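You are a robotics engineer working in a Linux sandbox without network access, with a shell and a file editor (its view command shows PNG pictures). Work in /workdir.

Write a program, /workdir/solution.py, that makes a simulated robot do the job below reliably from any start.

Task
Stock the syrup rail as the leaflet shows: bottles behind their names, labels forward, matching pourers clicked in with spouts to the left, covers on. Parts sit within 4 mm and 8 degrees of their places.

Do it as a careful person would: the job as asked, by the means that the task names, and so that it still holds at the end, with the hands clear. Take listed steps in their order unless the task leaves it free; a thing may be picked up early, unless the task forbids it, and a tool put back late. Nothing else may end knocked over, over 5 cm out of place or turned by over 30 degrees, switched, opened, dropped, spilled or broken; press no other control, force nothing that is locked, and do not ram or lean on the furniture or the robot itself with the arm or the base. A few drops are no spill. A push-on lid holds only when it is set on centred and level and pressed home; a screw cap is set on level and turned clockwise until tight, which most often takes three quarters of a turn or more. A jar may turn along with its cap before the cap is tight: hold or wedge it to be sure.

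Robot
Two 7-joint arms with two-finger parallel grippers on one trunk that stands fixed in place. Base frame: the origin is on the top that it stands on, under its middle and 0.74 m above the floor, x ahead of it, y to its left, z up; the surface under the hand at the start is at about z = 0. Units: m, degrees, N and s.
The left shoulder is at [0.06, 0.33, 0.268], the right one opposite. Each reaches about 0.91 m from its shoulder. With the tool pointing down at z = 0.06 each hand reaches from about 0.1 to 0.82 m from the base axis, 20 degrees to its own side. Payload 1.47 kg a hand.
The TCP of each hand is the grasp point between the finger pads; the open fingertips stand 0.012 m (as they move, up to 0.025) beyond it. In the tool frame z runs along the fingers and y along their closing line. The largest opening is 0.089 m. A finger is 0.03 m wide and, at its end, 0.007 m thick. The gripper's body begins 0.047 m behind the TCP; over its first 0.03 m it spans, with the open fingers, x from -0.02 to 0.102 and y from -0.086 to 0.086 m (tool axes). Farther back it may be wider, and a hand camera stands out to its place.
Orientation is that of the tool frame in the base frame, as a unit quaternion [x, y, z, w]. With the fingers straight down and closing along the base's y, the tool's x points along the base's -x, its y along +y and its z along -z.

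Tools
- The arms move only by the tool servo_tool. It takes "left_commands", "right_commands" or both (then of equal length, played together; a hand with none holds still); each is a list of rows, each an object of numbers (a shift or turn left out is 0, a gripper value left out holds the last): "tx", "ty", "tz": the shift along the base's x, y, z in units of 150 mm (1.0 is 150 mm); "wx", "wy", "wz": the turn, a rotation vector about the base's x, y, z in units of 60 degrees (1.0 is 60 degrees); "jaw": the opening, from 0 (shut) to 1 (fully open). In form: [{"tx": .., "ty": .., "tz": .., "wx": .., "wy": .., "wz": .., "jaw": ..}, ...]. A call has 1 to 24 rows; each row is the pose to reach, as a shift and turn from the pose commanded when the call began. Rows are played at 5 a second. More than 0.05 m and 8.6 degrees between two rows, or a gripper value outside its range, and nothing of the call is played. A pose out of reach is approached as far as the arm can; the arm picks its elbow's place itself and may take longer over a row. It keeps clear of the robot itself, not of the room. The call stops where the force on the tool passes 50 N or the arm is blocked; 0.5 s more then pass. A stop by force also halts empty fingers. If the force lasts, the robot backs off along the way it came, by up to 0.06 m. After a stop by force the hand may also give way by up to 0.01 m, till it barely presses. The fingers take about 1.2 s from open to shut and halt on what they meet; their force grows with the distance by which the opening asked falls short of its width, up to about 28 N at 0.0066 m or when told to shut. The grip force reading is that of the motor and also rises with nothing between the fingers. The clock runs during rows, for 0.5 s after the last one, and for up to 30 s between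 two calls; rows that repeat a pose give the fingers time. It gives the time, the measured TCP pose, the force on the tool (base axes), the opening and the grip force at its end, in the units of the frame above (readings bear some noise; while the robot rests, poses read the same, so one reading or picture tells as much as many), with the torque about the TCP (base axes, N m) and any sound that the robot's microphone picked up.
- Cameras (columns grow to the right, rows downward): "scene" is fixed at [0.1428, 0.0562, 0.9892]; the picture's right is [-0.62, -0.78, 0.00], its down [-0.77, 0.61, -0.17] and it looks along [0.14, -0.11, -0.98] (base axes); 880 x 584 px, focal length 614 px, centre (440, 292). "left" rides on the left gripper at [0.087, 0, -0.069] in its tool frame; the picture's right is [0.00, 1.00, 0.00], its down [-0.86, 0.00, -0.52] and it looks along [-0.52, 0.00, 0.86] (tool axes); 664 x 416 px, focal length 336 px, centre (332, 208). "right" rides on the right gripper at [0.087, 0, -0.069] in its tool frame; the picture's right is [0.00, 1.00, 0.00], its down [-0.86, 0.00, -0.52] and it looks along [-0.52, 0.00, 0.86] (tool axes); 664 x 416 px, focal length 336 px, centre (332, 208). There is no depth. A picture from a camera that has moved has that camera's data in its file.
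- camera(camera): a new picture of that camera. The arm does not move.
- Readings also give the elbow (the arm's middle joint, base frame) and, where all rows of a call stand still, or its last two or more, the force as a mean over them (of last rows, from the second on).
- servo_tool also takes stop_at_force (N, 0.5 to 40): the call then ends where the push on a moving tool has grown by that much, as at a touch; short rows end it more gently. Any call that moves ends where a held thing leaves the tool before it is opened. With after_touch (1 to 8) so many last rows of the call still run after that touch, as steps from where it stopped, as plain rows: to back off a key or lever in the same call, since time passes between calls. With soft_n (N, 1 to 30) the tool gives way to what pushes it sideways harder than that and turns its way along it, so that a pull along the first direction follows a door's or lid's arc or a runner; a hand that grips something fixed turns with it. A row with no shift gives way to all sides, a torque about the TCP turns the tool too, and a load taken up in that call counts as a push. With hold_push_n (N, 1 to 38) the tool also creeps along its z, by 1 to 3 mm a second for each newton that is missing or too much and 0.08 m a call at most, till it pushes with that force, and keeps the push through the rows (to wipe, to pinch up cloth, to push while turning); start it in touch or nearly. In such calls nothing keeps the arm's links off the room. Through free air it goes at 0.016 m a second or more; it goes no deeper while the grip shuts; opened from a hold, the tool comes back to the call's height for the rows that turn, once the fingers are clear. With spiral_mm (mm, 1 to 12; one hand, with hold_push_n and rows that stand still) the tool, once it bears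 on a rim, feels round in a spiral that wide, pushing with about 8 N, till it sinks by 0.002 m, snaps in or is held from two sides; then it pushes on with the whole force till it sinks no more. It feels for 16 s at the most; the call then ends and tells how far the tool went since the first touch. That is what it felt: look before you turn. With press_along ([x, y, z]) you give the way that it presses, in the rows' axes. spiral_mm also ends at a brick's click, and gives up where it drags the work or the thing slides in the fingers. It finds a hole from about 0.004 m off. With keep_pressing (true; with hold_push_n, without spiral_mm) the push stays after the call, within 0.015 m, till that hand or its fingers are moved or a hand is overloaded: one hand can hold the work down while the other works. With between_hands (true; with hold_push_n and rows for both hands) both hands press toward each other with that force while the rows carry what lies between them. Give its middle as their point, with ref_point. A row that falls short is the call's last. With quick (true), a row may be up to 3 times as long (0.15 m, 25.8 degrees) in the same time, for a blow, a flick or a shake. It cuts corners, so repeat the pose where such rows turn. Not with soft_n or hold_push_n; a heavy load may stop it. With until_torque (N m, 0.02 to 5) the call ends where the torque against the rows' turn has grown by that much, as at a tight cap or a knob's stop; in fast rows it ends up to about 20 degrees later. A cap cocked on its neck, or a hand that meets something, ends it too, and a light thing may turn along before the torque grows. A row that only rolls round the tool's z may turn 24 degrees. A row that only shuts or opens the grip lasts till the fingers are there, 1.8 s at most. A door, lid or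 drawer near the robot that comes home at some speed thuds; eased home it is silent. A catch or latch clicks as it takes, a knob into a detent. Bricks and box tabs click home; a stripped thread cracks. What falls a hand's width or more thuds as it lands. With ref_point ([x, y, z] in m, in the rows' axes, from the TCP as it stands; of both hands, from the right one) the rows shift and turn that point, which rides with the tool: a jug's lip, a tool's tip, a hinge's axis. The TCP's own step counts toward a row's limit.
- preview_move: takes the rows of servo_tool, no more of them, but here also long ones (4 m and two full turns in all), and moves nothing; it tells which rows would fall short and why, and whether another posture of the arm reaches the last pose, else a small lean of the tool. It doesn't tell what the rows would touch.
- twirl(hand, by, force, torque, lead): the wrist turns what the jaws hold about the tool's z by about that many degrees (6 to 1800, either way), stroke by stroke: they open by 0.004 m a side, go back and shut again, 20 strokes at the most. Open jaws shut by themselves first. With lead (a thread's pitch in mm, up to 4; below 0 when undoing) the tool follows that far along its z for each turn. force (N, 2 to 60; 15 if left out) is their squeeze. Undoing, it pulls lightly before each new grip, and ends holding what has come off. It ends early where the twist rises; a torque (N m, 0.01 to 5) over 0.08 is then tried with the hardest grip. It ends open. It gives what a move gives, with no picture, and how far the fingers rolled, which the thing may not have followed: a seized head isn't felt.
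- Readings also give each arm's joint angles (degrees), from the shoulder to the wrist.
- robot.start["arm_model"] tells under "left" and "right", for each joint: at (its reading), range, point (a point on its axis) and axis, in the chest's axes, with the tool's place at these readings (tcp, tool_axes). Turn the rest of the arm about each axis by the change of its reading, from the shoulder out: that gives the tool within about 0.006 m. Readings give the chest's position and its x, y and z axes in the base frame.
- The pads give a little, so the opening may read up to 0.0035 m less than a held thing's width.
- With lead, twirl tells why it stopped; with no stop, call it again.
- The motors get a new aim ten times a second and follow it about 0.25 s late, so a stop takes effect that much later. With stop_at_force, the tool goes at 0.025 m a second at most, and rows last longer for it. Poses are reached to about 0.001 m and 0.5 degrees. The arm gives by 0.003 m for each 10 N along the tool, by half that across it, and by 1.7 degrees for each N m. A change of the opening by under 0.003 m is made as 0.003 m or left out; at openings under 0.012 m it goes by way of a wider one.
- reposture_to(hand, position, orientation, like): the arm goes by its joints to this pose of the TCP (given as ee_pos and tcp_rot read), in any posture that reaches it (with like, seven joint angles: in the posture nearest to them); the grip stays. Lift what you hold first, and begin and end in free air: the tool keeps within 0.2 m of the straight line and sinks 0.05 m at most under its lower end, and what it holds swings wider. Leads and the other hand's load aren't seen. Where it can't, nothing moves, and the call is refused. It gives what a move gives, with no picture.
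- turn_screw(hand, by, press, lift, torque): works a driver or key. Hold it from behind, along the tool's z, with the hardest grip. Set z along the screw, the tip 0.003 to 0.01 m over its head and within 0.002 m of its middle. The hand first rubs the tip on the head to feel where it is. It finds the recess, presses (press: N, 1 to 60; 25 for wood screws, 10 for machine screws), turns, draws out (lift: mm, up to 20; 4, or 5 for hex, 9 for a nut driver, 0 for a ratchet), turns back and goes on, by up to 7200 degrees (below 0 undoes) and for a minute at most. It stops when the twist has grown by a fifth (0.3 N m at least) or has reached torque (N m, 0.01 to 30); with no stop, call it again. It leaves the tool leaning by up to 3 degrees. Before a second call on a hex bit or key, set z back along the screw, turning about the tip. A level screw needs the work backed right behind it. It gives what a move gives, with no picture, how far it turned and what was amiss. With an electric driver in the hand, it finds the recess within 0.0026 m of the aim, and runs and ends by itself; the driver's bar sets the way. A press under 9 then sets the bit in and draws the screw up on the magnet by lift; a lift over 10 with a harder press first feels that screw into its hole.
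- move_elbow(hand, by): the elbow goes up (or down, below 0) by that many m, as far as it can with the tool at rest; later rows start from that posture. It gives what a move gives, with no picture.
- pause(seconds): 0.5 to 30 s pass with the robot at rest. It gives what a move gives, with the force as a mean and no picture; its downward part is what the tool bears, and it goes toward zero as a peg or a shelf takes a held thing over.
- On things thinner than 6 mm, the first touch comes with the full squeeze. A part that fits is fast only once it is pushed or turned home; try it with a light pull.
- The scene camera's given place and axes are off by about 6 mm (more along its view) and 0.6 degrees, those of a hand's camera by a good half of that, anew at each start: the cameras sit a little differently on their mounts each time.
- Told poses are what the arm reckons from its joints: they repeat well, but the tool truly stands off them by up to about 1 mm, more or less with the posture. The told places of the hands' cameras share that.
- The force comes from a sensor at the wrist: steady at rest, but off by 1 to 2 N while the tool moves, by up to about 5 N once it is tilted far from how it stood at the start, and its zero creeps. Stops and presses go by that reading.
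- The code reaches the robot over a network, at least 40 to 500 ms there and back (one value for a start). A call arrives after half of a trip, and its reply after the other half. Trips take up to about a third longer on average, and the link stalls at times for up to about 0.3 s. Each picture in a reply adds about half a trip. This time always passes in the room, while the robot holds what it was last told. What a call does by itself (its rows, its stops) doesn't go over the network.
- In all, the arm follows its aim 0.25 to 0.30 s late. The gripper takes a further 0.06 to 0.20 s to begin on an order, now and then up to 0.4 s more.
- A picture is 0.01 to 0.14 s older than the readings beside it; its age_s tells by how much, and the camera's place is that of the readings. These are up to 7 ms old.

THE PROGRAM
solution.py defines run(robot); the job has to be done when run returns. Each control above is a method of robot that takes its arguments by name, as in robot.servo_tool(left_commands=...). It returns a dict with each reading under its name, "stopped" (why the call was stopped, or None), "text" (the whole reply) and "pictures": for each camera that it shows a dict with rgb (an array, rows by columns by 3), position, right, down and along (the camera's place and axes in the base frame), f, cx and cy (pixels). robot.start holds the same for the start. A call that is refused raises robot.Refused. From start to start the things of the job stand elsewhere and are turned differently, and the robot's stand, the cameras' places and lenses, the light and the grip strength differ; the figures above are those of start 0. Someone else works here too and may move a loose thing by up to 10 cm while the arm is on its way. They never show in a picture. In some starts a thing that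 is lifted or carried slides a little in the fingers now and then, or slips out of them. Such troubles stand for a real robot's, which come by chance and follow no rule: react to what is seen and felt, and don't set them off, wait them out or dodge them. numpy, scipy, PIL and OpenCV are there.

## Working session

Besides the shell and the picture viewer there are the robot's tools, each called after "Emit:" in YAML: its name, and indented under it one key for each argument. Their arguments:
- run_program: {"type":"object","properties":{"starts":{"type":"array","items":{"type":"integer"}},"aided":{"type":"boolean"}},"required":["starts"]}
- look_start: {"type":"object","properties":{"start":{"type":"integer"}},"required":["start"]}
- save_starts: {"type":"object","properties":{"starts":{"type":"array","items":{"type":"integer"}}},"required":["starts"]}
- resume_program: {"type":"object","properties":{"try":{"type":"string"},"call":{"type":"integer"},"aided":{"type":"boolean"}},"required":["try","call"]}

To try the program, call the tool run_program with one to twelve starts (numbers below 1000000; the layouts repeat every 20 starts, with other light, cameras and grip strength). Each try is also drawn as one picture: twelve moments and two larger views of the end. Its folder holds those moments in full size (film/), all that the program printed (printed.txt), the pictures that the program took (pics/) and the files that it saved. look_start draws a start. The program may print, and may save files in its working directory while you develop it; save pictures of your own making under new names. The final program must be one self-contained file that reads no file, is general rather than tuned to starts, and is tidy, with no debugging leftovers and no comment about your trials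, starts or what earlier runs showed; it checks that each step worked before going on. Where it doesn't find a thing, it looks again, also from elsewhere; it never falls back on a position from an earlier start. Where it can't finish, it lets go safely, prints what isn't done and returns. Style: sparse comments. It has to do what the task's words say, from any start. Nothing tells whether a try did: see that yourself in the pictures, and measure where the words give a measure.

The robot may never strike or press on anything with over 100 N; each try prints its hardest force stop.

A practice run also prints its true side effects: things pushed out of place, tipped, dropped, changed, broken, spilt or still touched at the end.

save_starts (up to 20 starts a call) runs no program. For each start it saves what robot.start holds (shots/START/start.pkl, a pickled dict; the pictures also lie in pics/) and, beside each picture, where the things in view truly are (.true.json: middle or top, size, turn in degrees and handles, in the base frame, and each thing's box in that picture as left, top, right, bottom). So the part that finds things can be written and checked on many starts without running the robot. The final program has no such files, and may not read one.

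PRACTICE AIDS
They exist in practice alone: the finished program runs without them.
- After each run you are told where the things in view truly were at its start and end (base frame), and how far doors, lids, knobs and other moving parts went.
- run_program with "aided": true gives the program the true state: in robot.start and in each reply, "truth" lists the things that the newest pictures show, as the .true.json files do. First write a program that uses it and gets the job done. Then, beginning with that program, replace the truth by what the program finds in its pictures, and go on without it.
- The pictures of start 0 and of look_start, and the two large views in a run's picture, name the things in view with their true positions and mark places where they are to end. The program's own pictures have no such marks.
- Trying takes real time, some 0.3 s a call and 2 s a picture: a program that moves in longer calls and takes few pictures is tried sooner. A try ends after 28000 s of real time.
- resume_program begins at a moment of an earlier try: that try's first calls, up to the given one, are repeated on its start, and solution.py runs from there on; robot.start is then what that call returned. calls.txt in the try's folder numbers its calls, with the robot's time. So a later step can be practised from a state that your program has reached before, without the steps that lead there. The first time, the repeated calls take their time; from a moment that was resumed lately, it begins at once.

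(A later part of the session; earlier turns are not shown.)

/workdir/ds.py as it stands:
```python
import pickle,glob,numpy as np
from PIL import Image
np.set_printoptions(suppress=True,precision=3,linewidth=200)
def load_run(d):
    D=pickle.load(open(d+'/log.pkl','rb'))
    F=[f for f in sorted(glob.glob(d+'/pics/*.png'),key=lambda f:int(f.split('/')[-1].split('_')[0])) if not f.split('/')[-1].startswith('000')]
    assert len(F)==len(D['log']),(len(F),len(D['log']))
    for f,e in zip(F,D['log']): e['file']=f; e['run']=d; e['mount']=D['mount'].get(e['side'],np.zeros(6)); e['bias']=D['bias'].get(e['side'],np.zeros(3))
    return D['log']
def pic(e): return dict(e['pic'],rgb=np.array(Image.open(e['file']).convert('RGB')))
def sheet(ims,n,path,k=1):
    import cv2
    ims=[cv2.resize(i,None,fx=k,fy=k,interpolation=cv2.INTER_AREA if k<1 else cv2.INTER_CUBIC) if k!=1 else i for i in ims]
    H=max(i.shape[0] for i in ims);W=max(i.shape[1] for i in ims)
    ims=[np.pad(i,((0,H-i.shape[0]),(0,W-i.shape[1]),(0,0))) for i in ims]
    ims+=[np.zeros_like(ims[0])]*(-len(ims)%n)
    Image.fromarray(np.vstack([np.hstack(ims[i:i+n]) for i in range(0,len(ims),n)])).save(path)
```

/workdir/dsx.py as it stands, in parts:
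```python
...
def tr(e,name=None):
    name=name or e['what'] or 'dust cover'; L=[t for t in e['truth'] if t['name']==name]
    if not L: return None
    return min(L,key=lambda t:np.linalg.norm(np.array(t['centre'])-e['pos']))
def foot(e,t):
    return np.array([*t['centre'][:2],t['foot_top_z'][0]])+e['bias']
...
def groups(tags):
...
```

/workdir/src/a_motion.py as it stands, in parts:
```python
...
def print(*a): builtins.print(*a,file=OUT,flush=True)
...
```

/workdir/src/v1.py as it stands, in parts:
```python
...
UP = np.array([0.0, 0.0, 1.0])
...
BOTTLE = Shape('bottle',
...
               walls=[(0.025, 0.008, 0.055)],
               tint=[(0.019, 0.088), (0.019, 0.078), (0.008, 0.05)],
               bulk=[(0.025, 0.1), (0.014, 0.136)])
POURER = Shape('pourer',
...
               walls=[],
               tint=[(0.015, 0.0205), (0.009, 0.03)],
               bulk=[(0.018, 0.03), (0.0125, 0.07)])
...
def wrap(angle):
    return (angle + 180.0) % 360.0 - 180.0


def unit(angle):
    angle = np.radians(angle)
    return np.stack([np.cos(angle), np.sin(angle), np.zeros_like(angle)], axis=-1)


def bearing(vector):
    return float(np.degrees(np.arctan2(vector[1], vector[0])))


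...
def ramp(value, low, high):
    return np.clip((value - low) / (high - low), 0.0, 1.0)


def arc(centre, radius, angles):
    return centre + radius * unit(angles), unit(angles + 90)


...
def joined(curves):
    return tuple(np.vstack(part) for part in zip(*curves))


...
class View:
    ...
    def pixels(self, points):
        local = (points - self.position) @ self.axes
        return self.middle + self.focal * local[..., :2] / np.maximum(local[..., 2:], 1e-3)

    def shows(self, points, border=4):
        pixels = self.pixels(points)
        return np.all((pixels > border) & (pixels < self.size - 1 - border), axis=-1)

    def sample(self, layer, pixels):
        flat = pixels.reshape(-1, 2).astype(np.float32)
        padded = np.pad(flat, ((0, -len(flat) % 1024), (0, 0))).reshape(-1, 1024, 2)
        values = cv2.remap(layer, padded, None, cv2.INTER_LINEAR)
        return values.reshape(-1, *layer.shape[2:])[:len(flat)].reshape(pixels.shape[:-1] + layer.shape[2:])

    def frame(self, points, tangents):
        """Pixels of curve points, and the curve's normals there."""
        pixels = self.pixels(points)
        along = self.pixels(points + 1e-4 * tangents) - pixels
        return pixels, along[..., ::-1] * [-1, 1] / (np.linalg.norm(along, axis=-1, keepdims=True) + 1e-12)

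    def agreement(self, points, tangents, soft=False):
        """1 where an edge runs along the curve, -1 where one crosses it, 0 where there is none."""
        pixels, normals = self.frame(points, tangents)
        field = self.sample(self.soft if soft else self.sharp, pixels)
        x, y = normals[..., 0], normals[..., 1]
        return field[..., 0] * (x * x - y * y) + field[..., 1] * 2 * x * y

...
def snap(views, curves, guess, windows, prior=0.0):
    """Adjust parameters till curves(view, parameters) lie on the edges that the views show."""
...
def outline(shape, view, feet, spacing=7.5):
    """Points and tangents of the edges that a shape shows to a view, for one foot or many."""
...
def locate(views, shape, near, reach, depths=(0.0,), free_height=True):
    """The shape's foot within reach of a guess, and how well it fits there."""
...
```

View /workdir/v/a.png

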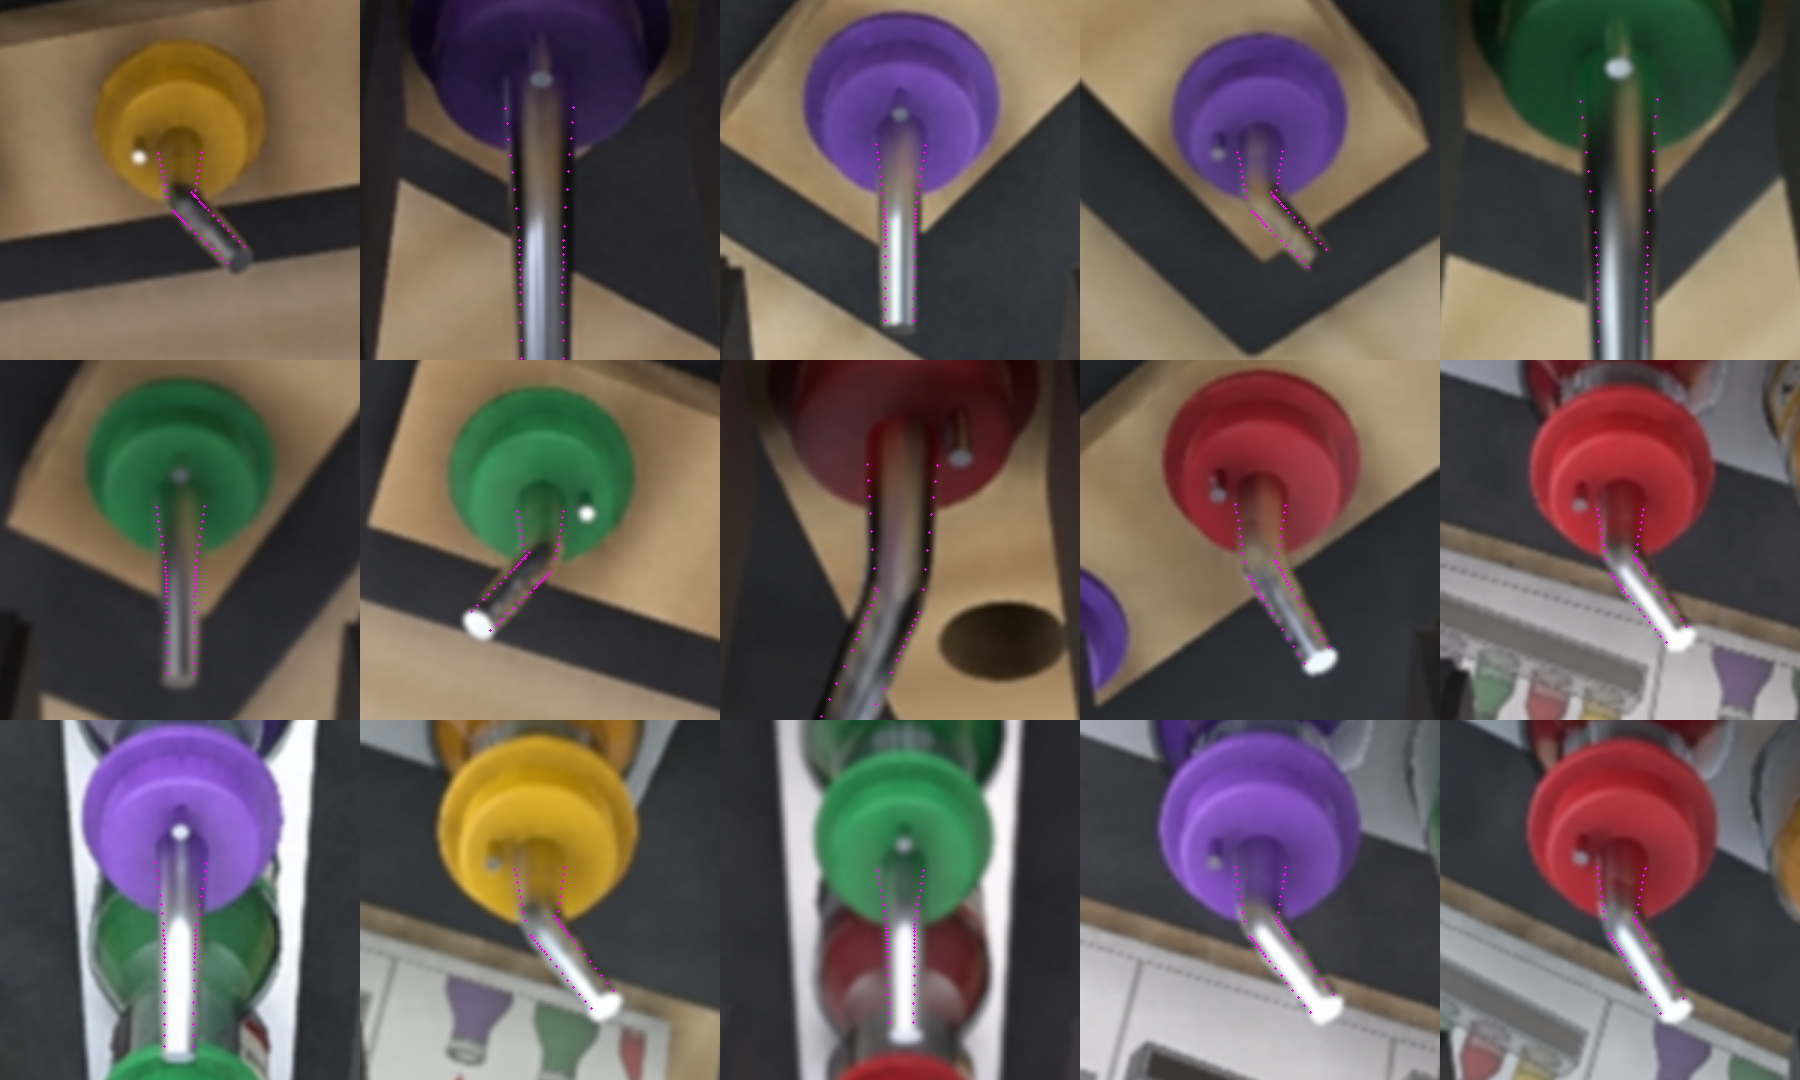

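```bash
cd /workdir; cat > src/v2.py <<'E'


def spout_outline(view, foot, angles):
    """Edges of a pourer's bent tube, its tip and its vent pin, for one spout bearing or many."""
    out = unit(np.asarray(angles, float))[..., None, :]
    bend, tip = foot + 0.0515 * UP, foot + 0.0683 * UP + 0.0094 * out
    along = (tip - bend) / np.linalg.norm(tip - bend, axis=-1, keepdims=True)
    shares = np.linspace(0.2, 0.95, 12)[:, None]
    spine = bend + (tip - bend) * shares
    across = np.cross(along, view.position - spine)
    across *= (0.003 - 0.0007 * shares) / np.linalg.norm(across, axis=-1, keepdims=True)
    ring = np.arange(0.0, 360, 30)
    curves = [(spine + across, along), (spine - across, along),
              arc(tip, 0.0022, ring), arc(foot + 0.0376 * UP - 0.0079 * out, 0.0012, ring)]
    return tuple(np.concatenate([np.broadcast_to(curve[k], spine.shape) for curve in curves], axis=-2) for k in (0, 1))


def spout_bearing(views, foot, around=0.0, reach=180.0):
    """Where a pourer's spout points, and how well that fits."""
    angles = around + np.arange(-reach, reach, 2.0)
    scores = np.mean([view.agreement(*spout_outline(view, foot, angles)).mean(axis=-1) for view in views], axis=0)

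    def curves(view, value):
        return joined([outline(POURER, view, value[:3], 15), spout_outline(view, value[:3], value[3] * 6000)])

    guess = [*foot, angles[np.argmax(scores)] / 6000]
    value = snap(views, curves, guess, (2, 1.5, 1.5), prior=np.array([500, 500, 3000, 1]))
    return float(wrap(value[3] * 6000)), float(scores.max())


def label_bearing(views, foot):
    """Where a bottle's label faces, and how many of its two ends were seen.

    The label is a pale field in a strongly coloured frame.
    """
    step, half = 0.5, 58.5
    angles = np.arange(0, 360, step)
    heights = np.r_[0.0512, np.linspace(0.0565, 0.0715, 9), 0.0772]
    points = foot + 0.0252 * unit(angles) + heights[:, None, None] * UP

    def shifted(values, by):
        return np.roll(values, -round(by / step), axis=-1)

    def contrast(a, b):
        return (a - b) / (a + b + 10)

    field, ends, slopes = np.zeros(len(angles)), np.zeros((2, len(angles))), np.zeros(len(angles))
    for view in views:
        facing = abs(wrap(angles - bearing(view.position - foot)))
        weight = ramp(-facing, -62, -42) * view.shows(points).all(axis=0)
        pale = view.sample(view.image, view.pixels(points)).min(axis=-1)
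        inner = np.percentile(pale[1:-1], 75, axis=0)
        framed = ramp(contrast(inner, np.maximum(pale[0], pale[-1])), 0.08, 0.22)
        field += weight * (framed - 0.4)
        band = pale[1:-1].mean(axis=0)
        for k, side in enumerate((-1, 1)):
            inside, border = shifted(band, -side * 3), shifted(band, side * 2.5)
            ending = shifted(framed, -side * 6) * (1 - shifted(framed, side * 6))
            ends[k] += shifted(weight * ending * ramp(contrast(inside, border), 0.05, 0.25), side * half)
            slopes += shifted(weight * contrast(shifted(band, -side), shifted(band, side)), side * half)
    covered = sum(shifted(field, by) for by in np.arange(-half, half, step)) * step
    best = np.argmax(covered + 15 * ends.sum(axis=0))
    near = (best + np.arange(-10, 11)) % len(angles)
    seen = int((ends[:, near].max(axis=1) > 0.4).sum())
    if seen:
        return float(wrap(angles[near[np.argmax(slopes[near])]])), seen
    likely = np.exp((covered - covered.max()) / 4)
    return bearing(likely @ unit(angles)), 0
E
cat > t.py <<'E'
from dsx import *
def st(n,R):
    R=np.array(R); print(n,len(R),'mean',R.mean(0),'sd',R.std(0),'min',R.min(0),'max',R.max(0))
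for tags,sel in ((('p_hover',),[0,1]),(('p_hover',),[0]),(('p_hover',),[1]),(('p_around',),[0]),(('p_held',),[0]),(('p_held',),[1]),(('p_rail',),[0]),(('p_rail',),[0,1])):
    R=[]
    for g in groups(tags):
        g=[g[i] for i in sel if i<len(g)]; T=[tr(e) for e in g]
        if not g or not all(T): continue
        V=[view(e) for e in g]; f,s=locate(V,POURER,foot(g[0],T[0]),.003,free_height=False)
        a,q=spout_bearing(V,f); R.append([wrap(a-T[0]['yaw']-180),q,s,*((f-foot(g[0],T[0]))@g[0]['axes']*1e3)[:2]])
    st(f'{tags}{sel}',R)
for tags,sel in ((('b_hover',),[0,1]),(('b_hover',),[0]),(('b_hover',),[1]),(('b_held',),[1]),(('b_rail',),[0]),(('b_rail',),[1]),(('b_rail',),[0,1])):
    R=[]
    for g in groups(tags):
        g=[g[i] for i in sel if i<len(g)]; T=[tr(e) for e in g]
        if not g or not all(T): continue
        V=[view(e) for e in g]; f,s=locate(V,BOTTLE,foot(g[0],T[0]),.003,free_height=False)
        a,q=label_bearing(V,f); R.append([wrap(a-T[0]['yaw']+90),q,s,*((f-foot(g[0],T[0]))@g[0]['axes']*1e3)[:2]])
    R=np.array(R)
    for k in (0,1,2):
        if (R[:,1]==k).any(): st(f'{tags}{sel}{k}',R[R[:,1]==k])
E
python3 t.py
```

```text
('p_hover',)[0, 1] 32 mean [-0.273  0.607  0.915 -0.131  0.152] sd [0.656 0.062 0.016 0.395 0.43 ] min [-1.691  0.406  0.874 -1.004 -0.853] max [1.124 0.699 0.941 0.446 1.125]
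('p_hover',)[0] 32 mean [ 0.078  0.6    0.906 -0.16   0.129] sd [0.725 0.085 0.015 0.357 0.389] min [-1.829  0.325  0.873 -0.964 -0.99 ] max [1.068 0.7   0.93  0.433 1.159]
('p_hover',)[1] 32 mean [-0.479  0.658  0.93  -0.108 -0.041] sd [0.895 0.03  0.014 0.463 0.472] min [-1.702  0.598  0.897 -1.043 -1.02 ] max [1.383 0.737 0.958 1.043 0.672]
('p_around',)[0] 32 mean [ 0.385  0.637  0.79  -0.024 -0.032] sd [0.855 0.043 0.041 0.585 0.47 ] min [-1.904  0.541  0.712 -1.257 -1.122] max [1.617 0.711 0.864 1.132 0.861]
('p_held',)[0] 32 mean [ 0.356  0.608  0.549 -0.035 -0.041] sd [1.281 0.056 0.062 0.768 0.463] min [-2.569  0.471  0.42  -2.973 -0.966] max [4.949 0.699 0.639 1.113 1.02 ]
('p_held',)[1] 32 mean [5.217 0.619 0.558 0.379 0.293] sd [28.627  0.055  0.032  0.586  0.606] min [-3.98   0.445  0.498 -0.776 -0.792] max [164.4     0.717   0.628   1.423   1.776]
('p_rail',)[0] 32 mean [0.034 0.71  0.867 0.01  0.138] sd [0.665 0.045 0.028 0.357 0.471] min [-1.612  0.589  0.799 -0.797 -0.803] max [1.386 0.761 0.907 0.617 1.119]
('p_rail',)[0, 1] 32 mean [-0.545  0.649  0.885  0.098  0.084] sd [0.476 0.038 0.024 0.313 0.462] min [-1.554  0.574  0.81  -0.633 -0.902] max [0.434 0.726 0.918 0.608 1.057]
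('b_hover',)[0, 1]0 1 mean [-13.963   0.      0.777  -0.842   0.113] sd [0. 0. 0. 0. 0.] min [-13.963   0.      0.777  -0.842   0.113] max [-13.963   0.      0.777  -0.842   0.113]
('b_hover',)[0, 1]1 32 mean [ 0.812  1.     0.787 -0.062  0.05 ] sd [1.483 0.    0.026 0.336 0.317] min [-3.     1.     0.711 -0.768 -0.492] max [2.5   1.    0.833 0.715 1.004]
('b_hover',)[0, 1]2 3 mean [ 0.5    2.     0.793 -0.018  0.161] sd [1.08  0.    0.018 0.15  0.211] min [-1.     2.     0.771 -0.202 -0.087] max [1.5   2.    0.816 0.166 0.429]
('b_hover',)[0]0 11 mean [-37.491   0.      0.792  -0.495   0.074] sd [44.611  0.     0.031  0.323  0.293] min [-68.386   0.      0.741  -1.032  -0.437] max [49.833  0.     0.831  0.119  0.729]
('b_hover',)[0]1 25 mean [ 0.84   1.     0.795 -0.19   0.144] sd [3.13  0.    0.034 0.321 0.34 ] min [-8.     1.     0.741 -1.156 -0.382] max [6.    1.    0.859 0.392 1.204]
('b_hover',)[1]0 1 mean [-48.805   0.      0.749  -0.28    0.87 ] sd [0. 0. 0. 0. 0.] min [-48.805   0.      0.749  -0.28    0.87 ] max [-48.805   0.      0.749  -0.28    0.87 ]
('b_hover',)[1]1 35 mean [ 0.786  1.     0.785 -0.231  0.113] sd [1.395 0.    0.033 0.309 0.384] min [-2.5    1.     0.702 -1.003 -0.997] max [2.    1.    0.848 0.226 0.89 ]
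('b_held',)[1]0 3 mean [-30.016   0.      0.193   3.018  -1.327] sd [13.904  0.     0.273  2.992  1.485] min [-49.679   0.      0.     -1.213  -2.387] max [-20.184   0.      0.579   5.139   0.773]
('b_held',)[1]1 33 mean [ 0.924  1.     0.583 -0.386  0.215] sd [1.647 0.    0.06  0.546 0.609] min [-4.5    1.     0.5   -1.359 -1.535] max [3.5   1.    0.706 0.947 1.556]
('b_rail',)[0]1 34 mean [ 0.588  1.     0.686 -0.175  0.077] sd [1.074 0.    0.03  0.433 0.503] min [-1.5    1.     0.633 -1.277 -0.84 ] max [2.    1.    0.766 0.566 0.952]
('b_rail',)[1]0 12 mean [ 2.878  0.     0.679 -0.482 -0.134] sd [9.235 0.    0.023 0.423 0.644] min [-10.971   0.      0.638  -1.314  -1.204] max [20.805  0.     0.711  0.018  0.861]
('b_rail',)[1]1 22 mean [-0.773  1.     0.678 -0.16  -0.046] sd [0.516 0.    0.023 0.375 0.4  ] min [-1.5    1.     0.632 -1.025 -0.769] max [1.    1.    0.73  0.616 0.843]
('b_rail',)[0, 1]1 14 mean [-0.214  1.     0.682  0.192  0.004] sd [0.995 0.    0.027 0.279 0.538] min [-1.5    1.     0.636 -0.469 -0.819] max [1.5   1.    0.722 0.768 1.022]
('b_rail',)[0, 1]2 20 mean [0.675 2.    0.677 0.167 0.13 ] sd [0.455 0.    0.018 0.405 0.439] min [ 0.     2.     0.641 -0.495 -0.767] max [1.5   2.    0.714 1.052 0.729]
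```

```bash
cd /workdir; ls runs/013_start1/pics | head -50; cat > t.py <<'E'
from dsx import *
import json,glob
ims=[]
for r in ('013_start1','013_start13'):
    F=sorted(glob.glob(f'runs/{r}/pics/*scene.png'))
    ims+=[np.array(Image.open(F[i]).convert('RGB')) for i in (1,-1)]
sheet(ims,2,'v/a.png')
E
python3 t.py
```

```text
000_left.json
000_left.png
000_right.json
000_right.png
000_scene.json
000_scene.png
009_scene.json
009_scene.png
140_left.json
140_left.png
141_scene.json
141_scene.png
143_left.json
143_left.png
144_scene.json
144_scene.png
146_left.json
146_left.png
147_scene.json
147_scene.png
149_left.json
149_left.png
150_scene.json
150_scene.png
152_left.json
152_left.png
153_scene.json
153_scene.png
155_left.json
155_left.png
156_scene.json
156_scene.png
```

View /workdir/v/a.png

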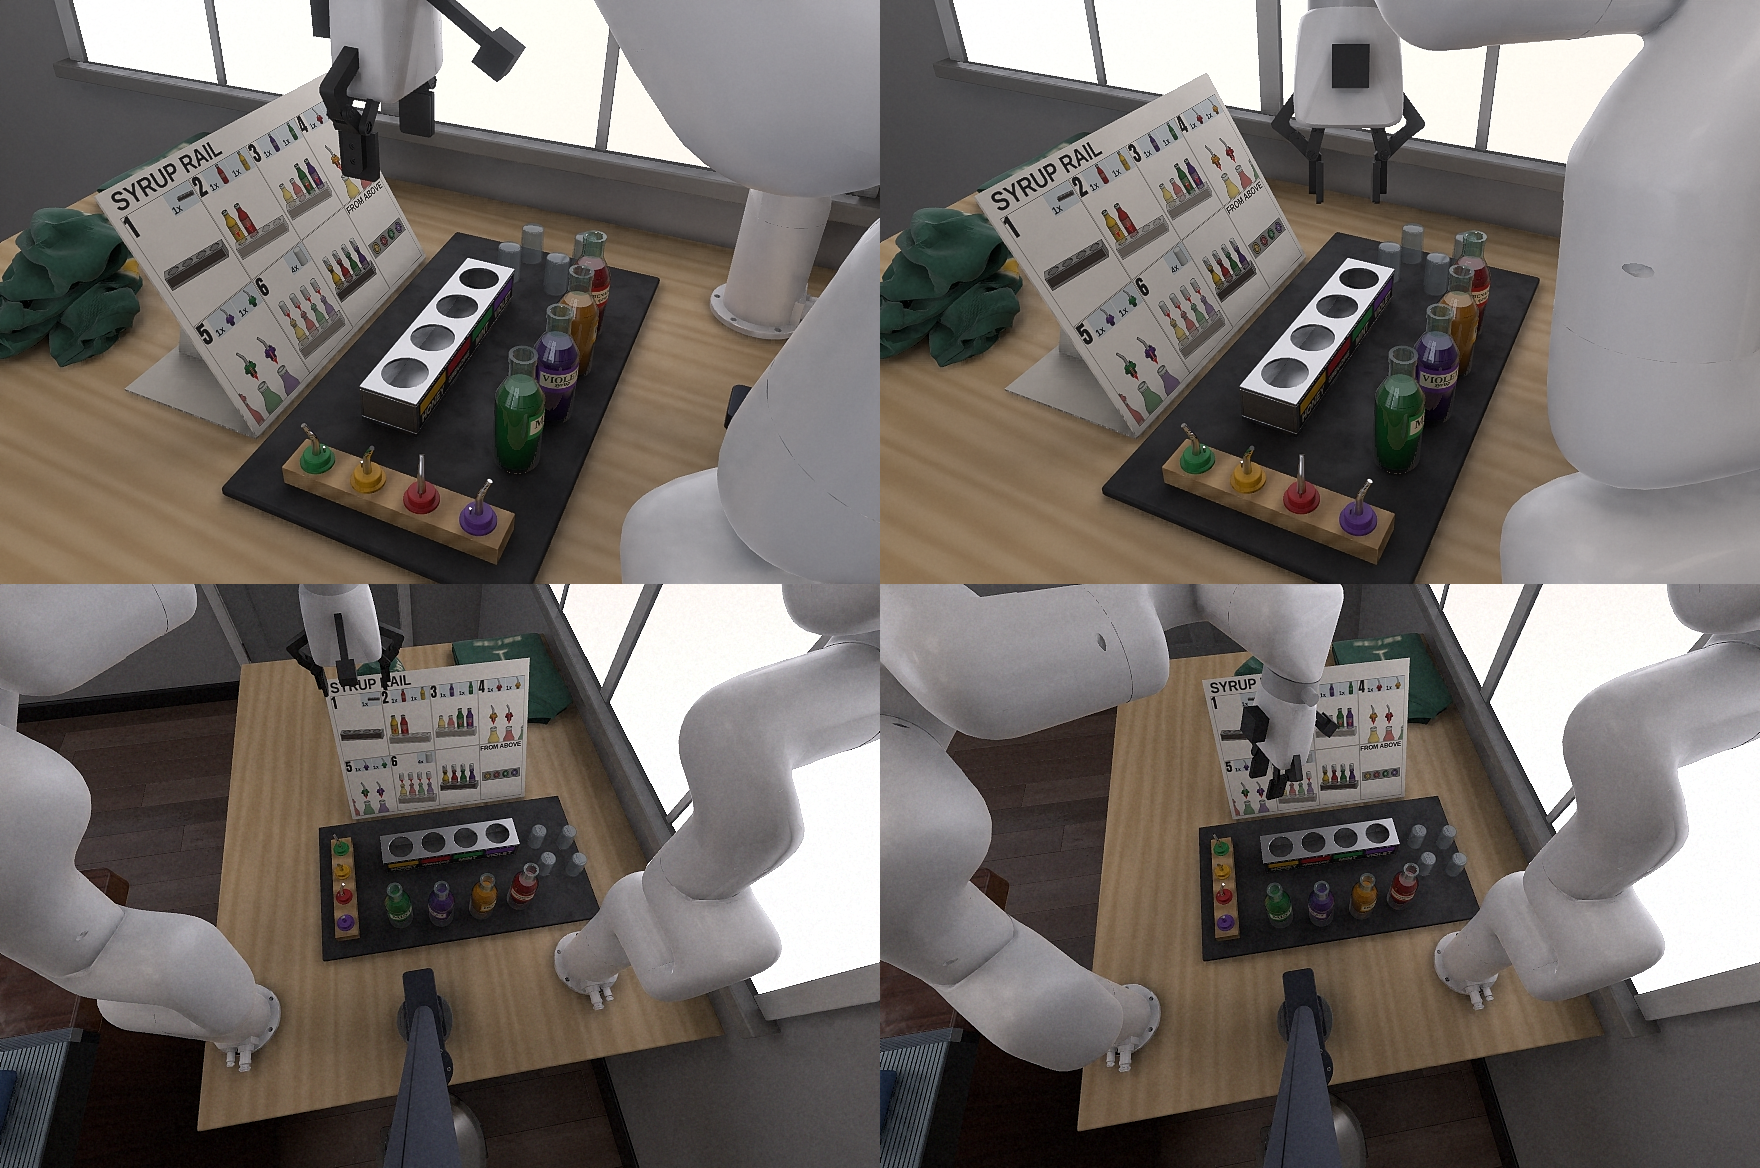

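```bash
cd /workdir && ls && cat src/v1.py
```

```text
base0.py
cal0.py
ds.py
dsx.py
lib0.py
m1.py
mount0.npy
pics
runs
shots
slips.py
solution.py
src
start0
t.py
t2.py
truth_all.txt
v
vis0.py
"""Stock the syrup rail: bottles, then pourers, then covers, all with the left hand.

Lengths are in metres, angles in degrees. A thing's place is the middle of its foot.
"""
from collections import namedtuple

import cv2
import numpy as np
from scipy.optimize import least_squares
from scipy.spatial.transform import Rotation

UP = np.array([0.0, 0.0, 1.0])
BOARD_TOP = 0.012
RAIL_TOP, RAIL_FLOOR = 0.062, 0.020
RAIL_LENGTH, RAIL_WIDTH = 0.2922, 0.0679
HOLE_RADIUS, HOLE_PITCH = 0.0259, 0.070

# Hue, hue tolerance and least saturation of each syrup and its pourer, in the leaflet's order.
SYRUPS = {'honey': (38, 16, 0.54), 'grenadine': (-2, 18, 0.36),
          'mint': (138, 35, 0.26), 'violet': (262, 30, 0.26)}

# rims: (radius, height, angles from and to, either side of the camera); walls: (radius, from, to);
# tint: (radius, height) of rings that show the syrup's colour; bulk: (radius, top) for clearance.
Shape = namedtuple('Shape', 'name rims walls tint bulk')
BOTTLE = Shape('bottle',
               rims=[(0.0139, 0.1363, 0, 180), (0.0093, 0.1356, 0, 180), (0.025, 0.003, 0, 75)],
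               walls=[(0.025, 0.008, 0.055)],
               tint=[(0.019, 0.088), (0.019, 0.078), (0.008, 0.05)],
               bulk=[(0.025, 0.1), (0.014, 0.136)])
POURER = Shape('pourer',
               rims=[(0.0174, 0.0188, 0, 75), (0.0174, 0.0208, 75, 120), (0.0132, 0.0299, 0, 150)],
               walls=[],
               tint=[(0.015, 0.0205), (0.009, 0.03)],
               bulk=[(0.018, 0.03), (0.0125, 0.07)])
COVER = Shape('cover',
              rims=[(0.0149, 0.0517, 0, 180), (0.0151, 0.0003, 0, 90)],
              walls=[(0.015, 0.005, 0.04)],
              tint=[],
              bulk=[(0.0175, 0.054)])


def wrap(angle):
    return (angle + 180.0) % 360.0 - 180.0


def unit(angle):
    angle = np.radians(angle)
    return np.stack([np.cos(angle), np.sin(angle), np.zeros_like(angle)], axis=-1)


def bearing(vector):
    return float(np.degrees(np.arctan2(vector[1], vector[0])))


def apart(a, b):
    return np.linalg.norm((np.asarray(a) - b)[..., :2], axis=-1)


def ramp(value, low, high):
    return np.clip((value - low) / (high - low), 0.0, 1.0)


def arc(centre, radius, angles):
    return centre + radius * unit(angles), unit(angles + 90)


def segment(a, b, count):
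    shares = (np.arange(count)[:, None] + 0.5) / count
    return a + (b - a) * shares, np.tile((b - a) / np.linalg.norm(b - a), (count, 1))


def joined(curves):
    return tuple(np.vstack(part) for part in zip(*curves))


def grid(centre, reach, step, yreach=None):
    xs, ys = (np.arange(-round(r / step), round(r / step) + 1) * step for r in (reach, yreach or reach))
    return centre + np.stack(np.meshgrid(xs, ys, [0.0], indexing='ij'), axis=-1).reshape(-1, 3)


class View:
    """A picture with its camera, whose told place is corrected by a mount error."""

    def __init__(self, picture, mount):
        u, _, v = np.linalg.svd(np.column_stack([picture['right'], picture['down'], picture['along']]))
        self.told = np.array(picture['position'], float), u @ v
        self.focal = picture['f']
        self.middle = np.array([picture['cx'], picture['cy']]) - 0.5
        self.remount(mount)

        self.image = cv2.GaussianBlur(picture['rgb'].astype(np.float32), (0, 0), 0.8)
        self.size = np.array(self.image.shape[1::-1])
        gx, gy = (cv2.Sobel(self.image, cv2.CV_32F, *order, scale=0.25) for order in ((1, 0), (0, 1)))
        xx, yy, xy = (cv2.GaussianBlur(g.sum(axis=2), (0, 0), 0.7) for g in (gx * gx, gy * gy, gx * gy))
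        self.grain = max(1.5, float(np.sqrt(np.percentile(xx + yy, 25))))
        self.sharp = np.dstack([xx - yy, 2 * xy]) / (xx + yy + (2.5 * self.grain) ** 2)[..., None]
        self.soft = cv2.GaussianBlur(self.sharp, (0, 0), 1.2)

        hue, self.saturation, value = cv2.split(cv2.cvtColor(self.image / 255, cv2.COLOR_RGB2HSV))
        self.tints = np.dstack([ramp(-abs(wrap(hue - middle)), -spread - 6, -spread + 6)
                                * ramp(self.saturation, least - 0.07, least + 0.07) * ramp(value, 0.06, 0.14)
                                for middle, spread, least in SYRUPS.values()]).astype(np.float32)

    def remount(self, mount):
        position, axes = self.told
        self.position = position + axes @ mount[:3]
        self.axes = axes @ Rotation.from_rotvec(mount[3:]).as_matrix()

    def pixels(self, points):
        local = (points - self.position) @ self.axes
        return self.middle + self.focal * local[..., :2] / np.maximum(local[..., 2:], 1e-3)

    def shows(self, points, border=4):
        pixels = self.pixels(points)
        return np.all((pixels > border) & (pixels < self.size - 1 - border), axis=-1)

    def sample(self, layer, pixels):
        flat = pixels.reshape(-1, 2).astype(np.float32)
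        padded = np.pad(flat, ((0, -len(flat) % 1024), (0, 0))).reshape(-1, 1024, 2)
        values = cv2.remap(layer, padded, None, cv2.INTER_LINEAR)
        return values.reshape(-1, *layer.shape[2:])[:len(flat)].reshape(pixels.shape[:-1] + layer.shape[2:])

    def frame(self, points, tangents):
        """Pixels of curve points, and the curve's normals there."""
        pixels = self.pixels(points)
        along = self.pixels(points + 1e-4 * tangents) - pixels
        return pixels, along[..., ::-1] * [-1, 1] / (np.linalg.norm(along, axis=-1, keepdims=True) + 1e-12)

    def agreement(self, points, tangents, soft=False):
        """1 where an edge runs along the curve, -1 where one crosses it, 0 where there is none."""
        pixels, normals = self.frame(points, tangents)
        field = self.sample(self.soft if soft else self.sharp, pixels)
        x, y = normals[..., 0], normals[..., 1]
        return field[..., 0] * (x * x - y * y) + field[..., 1] * 2 * x * y

    def edges(self, points, tangents, window):
        """The strongest edge within so many pixels across each curve point, its normal and weight."""
        pixels, normals = self.frame(points, tangents)
        offsets = np.arange(-window - 1, window + 1.01, 0.5)
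        across = pixels[:, None] + normals[:, None] * offsets[:, None]
        along = (normals[:, ::-1] * [1, -1])[:, None]
        profile = sum(self.sample(self.image, across + k * along) for k in range(-2, 3)) / 5
        slope = 2 * np.linalg.norm(profile[:, 2:] - profile[:, :-2], axis=2)
        best = np.argmax(slope[:, 1:-1], axis=1) + 1
        before, peak, after = (slope[np.arange(len(best)), best + k] for k in (-1, 0, 1))
        shift = offsets[best + 1] + 0.25 * (before - after) / np.minimum(before - 2 * peak + after, -1e-6)
        clear = (peak >= np.maximum(before, after)) & self.shows(points, window + 4)
        weight = clear * ramp(peak, self.grain, 4 * self.grain)
        return pixels + normals * np.where(clear, shift, 0)[:, None], normals, weight


def snap(views, curves, guess, windows, prior=0.0):
    """Adjust parameters till curves(view, parameters) lie on the edges that the views show."""
    value = guess = np.array(guess, float)
    for window in windows:
        found = [view.edges(*curves(view, value), window) for view in views]

        def misses(trial):
            parts = [prior * (trial - guess)]
            for view, (pixels, normals, weight) in zip(views, found):
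                points = curves(view, trial)[0]
                parts.append(((view.pixels(points) - pixels) * normals).sum(axis=1) * weight)
            return np.concatenate(parts)

        value = least_squares(misses, value, loss='cauchy', f_scale=window / 4, x_scale=1e-3, max_nfev=20).x
    return value


def outline(shape, view, feet, spacing=7.5):
    """Points and tangents of the edges that a shape shows to a view, for one foot or many."""
    feet = feet[..., None, :]
    toward = view.position - feet
    facing = np.degrees(np.arctan2(toward[..., 1], toward[..., 0]))
    points, tangents = [], []
    for side in (-1, 1):
        for radius, height, start, end in shape.rims:
            angles = facing + side * np.arange(start + spacing / 2, end, spacing)
            points.append(feet + height * UP + radius * unit(angles))
            tangents.append(unit(angles + 90))
        for radius, low, high in shape.walls:
            grazing = np.degrees(np.arccos(radius / np.maximum(apart(view.position, feet), radius)))
            heights = np.linspace(low, high, int(90 / spacing))[:, None]
            points.append(feet + radius * unit(facing + side * grazing) + heights * UP)
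            tangents.append(np.broadcast_to(UP, points[-1].shape))
    return np.concatenate(points, axis=-2), np.concatenate(tangents, axis=-2)


def likeness(views, shape, feet, rough=False):
    """How well the shape's outline fits at each foot: 1 at best, about 0 by chance."""
    return np.mean([view.agreement(*outline(shape, view, feet, 22.5 if rough else 7.5), soft=rough).mean(axis=-1)
                    for view in views], axis=0)


def tinted(views, shape, feet):
    """The share of each syrup's colour that the shape would show at each foot."""
    rings = np.vstack([height * UP + radius * unit(np.arange(0.0, 360, 45)) for radius, height in shape.tint])
    return np.mean([view.sample(view.tints, view.pixels(feet[..., None, :] + rings)).mean(axis=-2)
                    for view in views], axis=0)


def peaks(places, scores, count, spacing):
    found, scores = [], scores.copy()
    while len(found) < count and scores.max() > 0:
        found.append(places[np.argmax(scores)])
        scores[apart(places, found[-1]) < spacing] = 0
    return found


def locate(views, shape, near, reach, depths=(0.0,), free_height=True):
    """The shape's foot within reach of a guess, and how well it fits there."""
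    feet = np.vstack([grid(near + depth * UP, reach, 0.0014) for depth in depths])
    rough = likeness(views, shape, feet, rough=True)
    feet = np.vstack([grid(foot, 0.0012, 0.0006) for foot in feet[np.argsort(-rough)[:8]]])
    foot = feet[np.argmax(likeness(views, shape, feet))]
    foot = snap(views, lambda view, at: outline(shape, view, at), foot, (2.5, 1.5),
                prior=np.array([1, 1, 300 if free_height else 3e4]))
    return foot, float(likeness(views, shape, foot))


def search(view, shape, feet, syrup=None, count=3):
    """The likeliest places of a shape among many feet, as (fit, foot), the best first."""
    feet = feet[view.shows(feet + shape.bulk[0][1] * UP, 8)]
    if not len(feet):
        return []
    if syrup is None:
        scores = np.concatenate([likeness([view], shape, part, rough=True)
                                 for part in np.array_split(feet, len(feet) // 4000 + 1)])
        reach = 0.003
    else:
        index = list(SYRUPS).index(syrup)
        scores = np.maximum(tinted([view], shape, feet)[:, index] - 0.35, 0)
        reach = 0.014
    found = []
    for guess in peaks(feet, scores, count, 0.022):
        foot, fit = locate([view], shape, guess, reach, free_height=False)
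        if syrup is None or tinted([view], shape, foot)[index] > 0.35:
            found.append((fit, foot))
    found.sort(key=lambda entry: -entry[0])
    return [entry for i, entry in enumerate(found) if all(apart(entry[1], f[1]) > 0.025 for f in found[:i])]


class Rail:
    """The rail's top: its middle, and the bearing from its front toward its back."""

    def __init__(self, x, y, turn):
        self.middle, self.turn = np.array([x, y, RAIL_TOP]), turn
        self.back, self.left = unit(turn), unit(turn + 90)

    def hole(self, slot):
        """The top of a hole; slots count from the left."""
        return self.middle + (1.5 - slot) * HOLE_PITCH * self.left

    def curves(self, slots=range(4), spacing=7.5):
        corners = [self.middle + a * RAIL_WIDTH / 2 * self.back + b * RAIL_LENGTH / 2 * self.left
                   for a, b in ((-1, -1), (1, -1), (1, 1), (-1, 1), (-1, -1))]
        sides = [segment(a, b, int(apart(a, b) * 1300 / spacing)) for a, b in zip(corners, corners[1:])]
        return joined(sides + [arc(self.hole(slot), HOLE_RADIUS, np.arange(0, 360, spacing)) for slot in slots])

    def fit(self, views, slots=range(4)):
        return float(np.mean([view.agreement(*self.curves(slots)).mean() for view in views]))


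def find_rail(view, slots=range(4)):
    """The likeliest rail in a view, and how well it fits."""
    step = 0.002
    xs, ys = np.arange(0.05, 0.7, step), np.arange(-0.55, 0.45, step)
    plane = np.stack(np.meshgrid(xs, ys, [RAIL_TOP], indexing='ij'), axis=-1)[:, :, 0]
    straight, slanted = (view.agreement(plane, unit(angle), soft=True).astype(np.float32) for angle in (0.0, 45.0))
    best = (-np.inf,)
    for turn in np.arange(-40, 40.1, 2):
        points, tangents = Rail(0, 0, turn).curves(slots)
        rows, columns = (np.round(points[:, :2] / step).astype(int) + 80).T
        doubled = 2 * np.arctan2(tangents[:, 1], tangents[:, 0])
        scores = 0
        for layer, weights in ((straight, np.cos(doubled)), (slanted, np.sin(doubled))):
            kernel = np.zeros((161, 161), np.float32)
            np.add.at(kernel, (rows, columns), weights)
            scores = scores + cv2.filter2D(layer, -1, kernel, borderType=cv2.BORDER_CONSTANT)
        i, j = np.unravel_index(np.argmax(scores), scores.shape)
        best = max(best, (scores[i, j], xs[i], ys[j], turn))
    rail = refit_rail([view], Rail(*best[1:]), slots, (5, 3, 2))
    return rail, rail.fit([view], slots)


def refit_rail(views, rail, slots, windows):
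    def placed(value):
        return Rail(value[0], value[1], np.degrees(value[2]))

    guess = [*rail.middle[:2], np.radians(rail.turn)]
    return placed(snap(views, lambda view, value: placed(value).curves(slots), guess, windows, prior=1.0))


def calibrate(views, rail):
    """The camera's mount error and the rail's place, from views of the empty rail."""
    def curves(view, value):
        view.remount(value[:6])
        return Rail(value[6], value[7], np.degrees(value[8])).curves()

    guess = [0] * 6 + [*rail.middle[:2], np.radians(rail.turn)]
    value = snap(views, curves, guess, (14, 10, 6, 4, 2, 2), prior=10.0)
    for view in views:
        view.remount(value[:6])
    return value[:6], Rail(value[6], value[7], np.degrees(value[8]))
```

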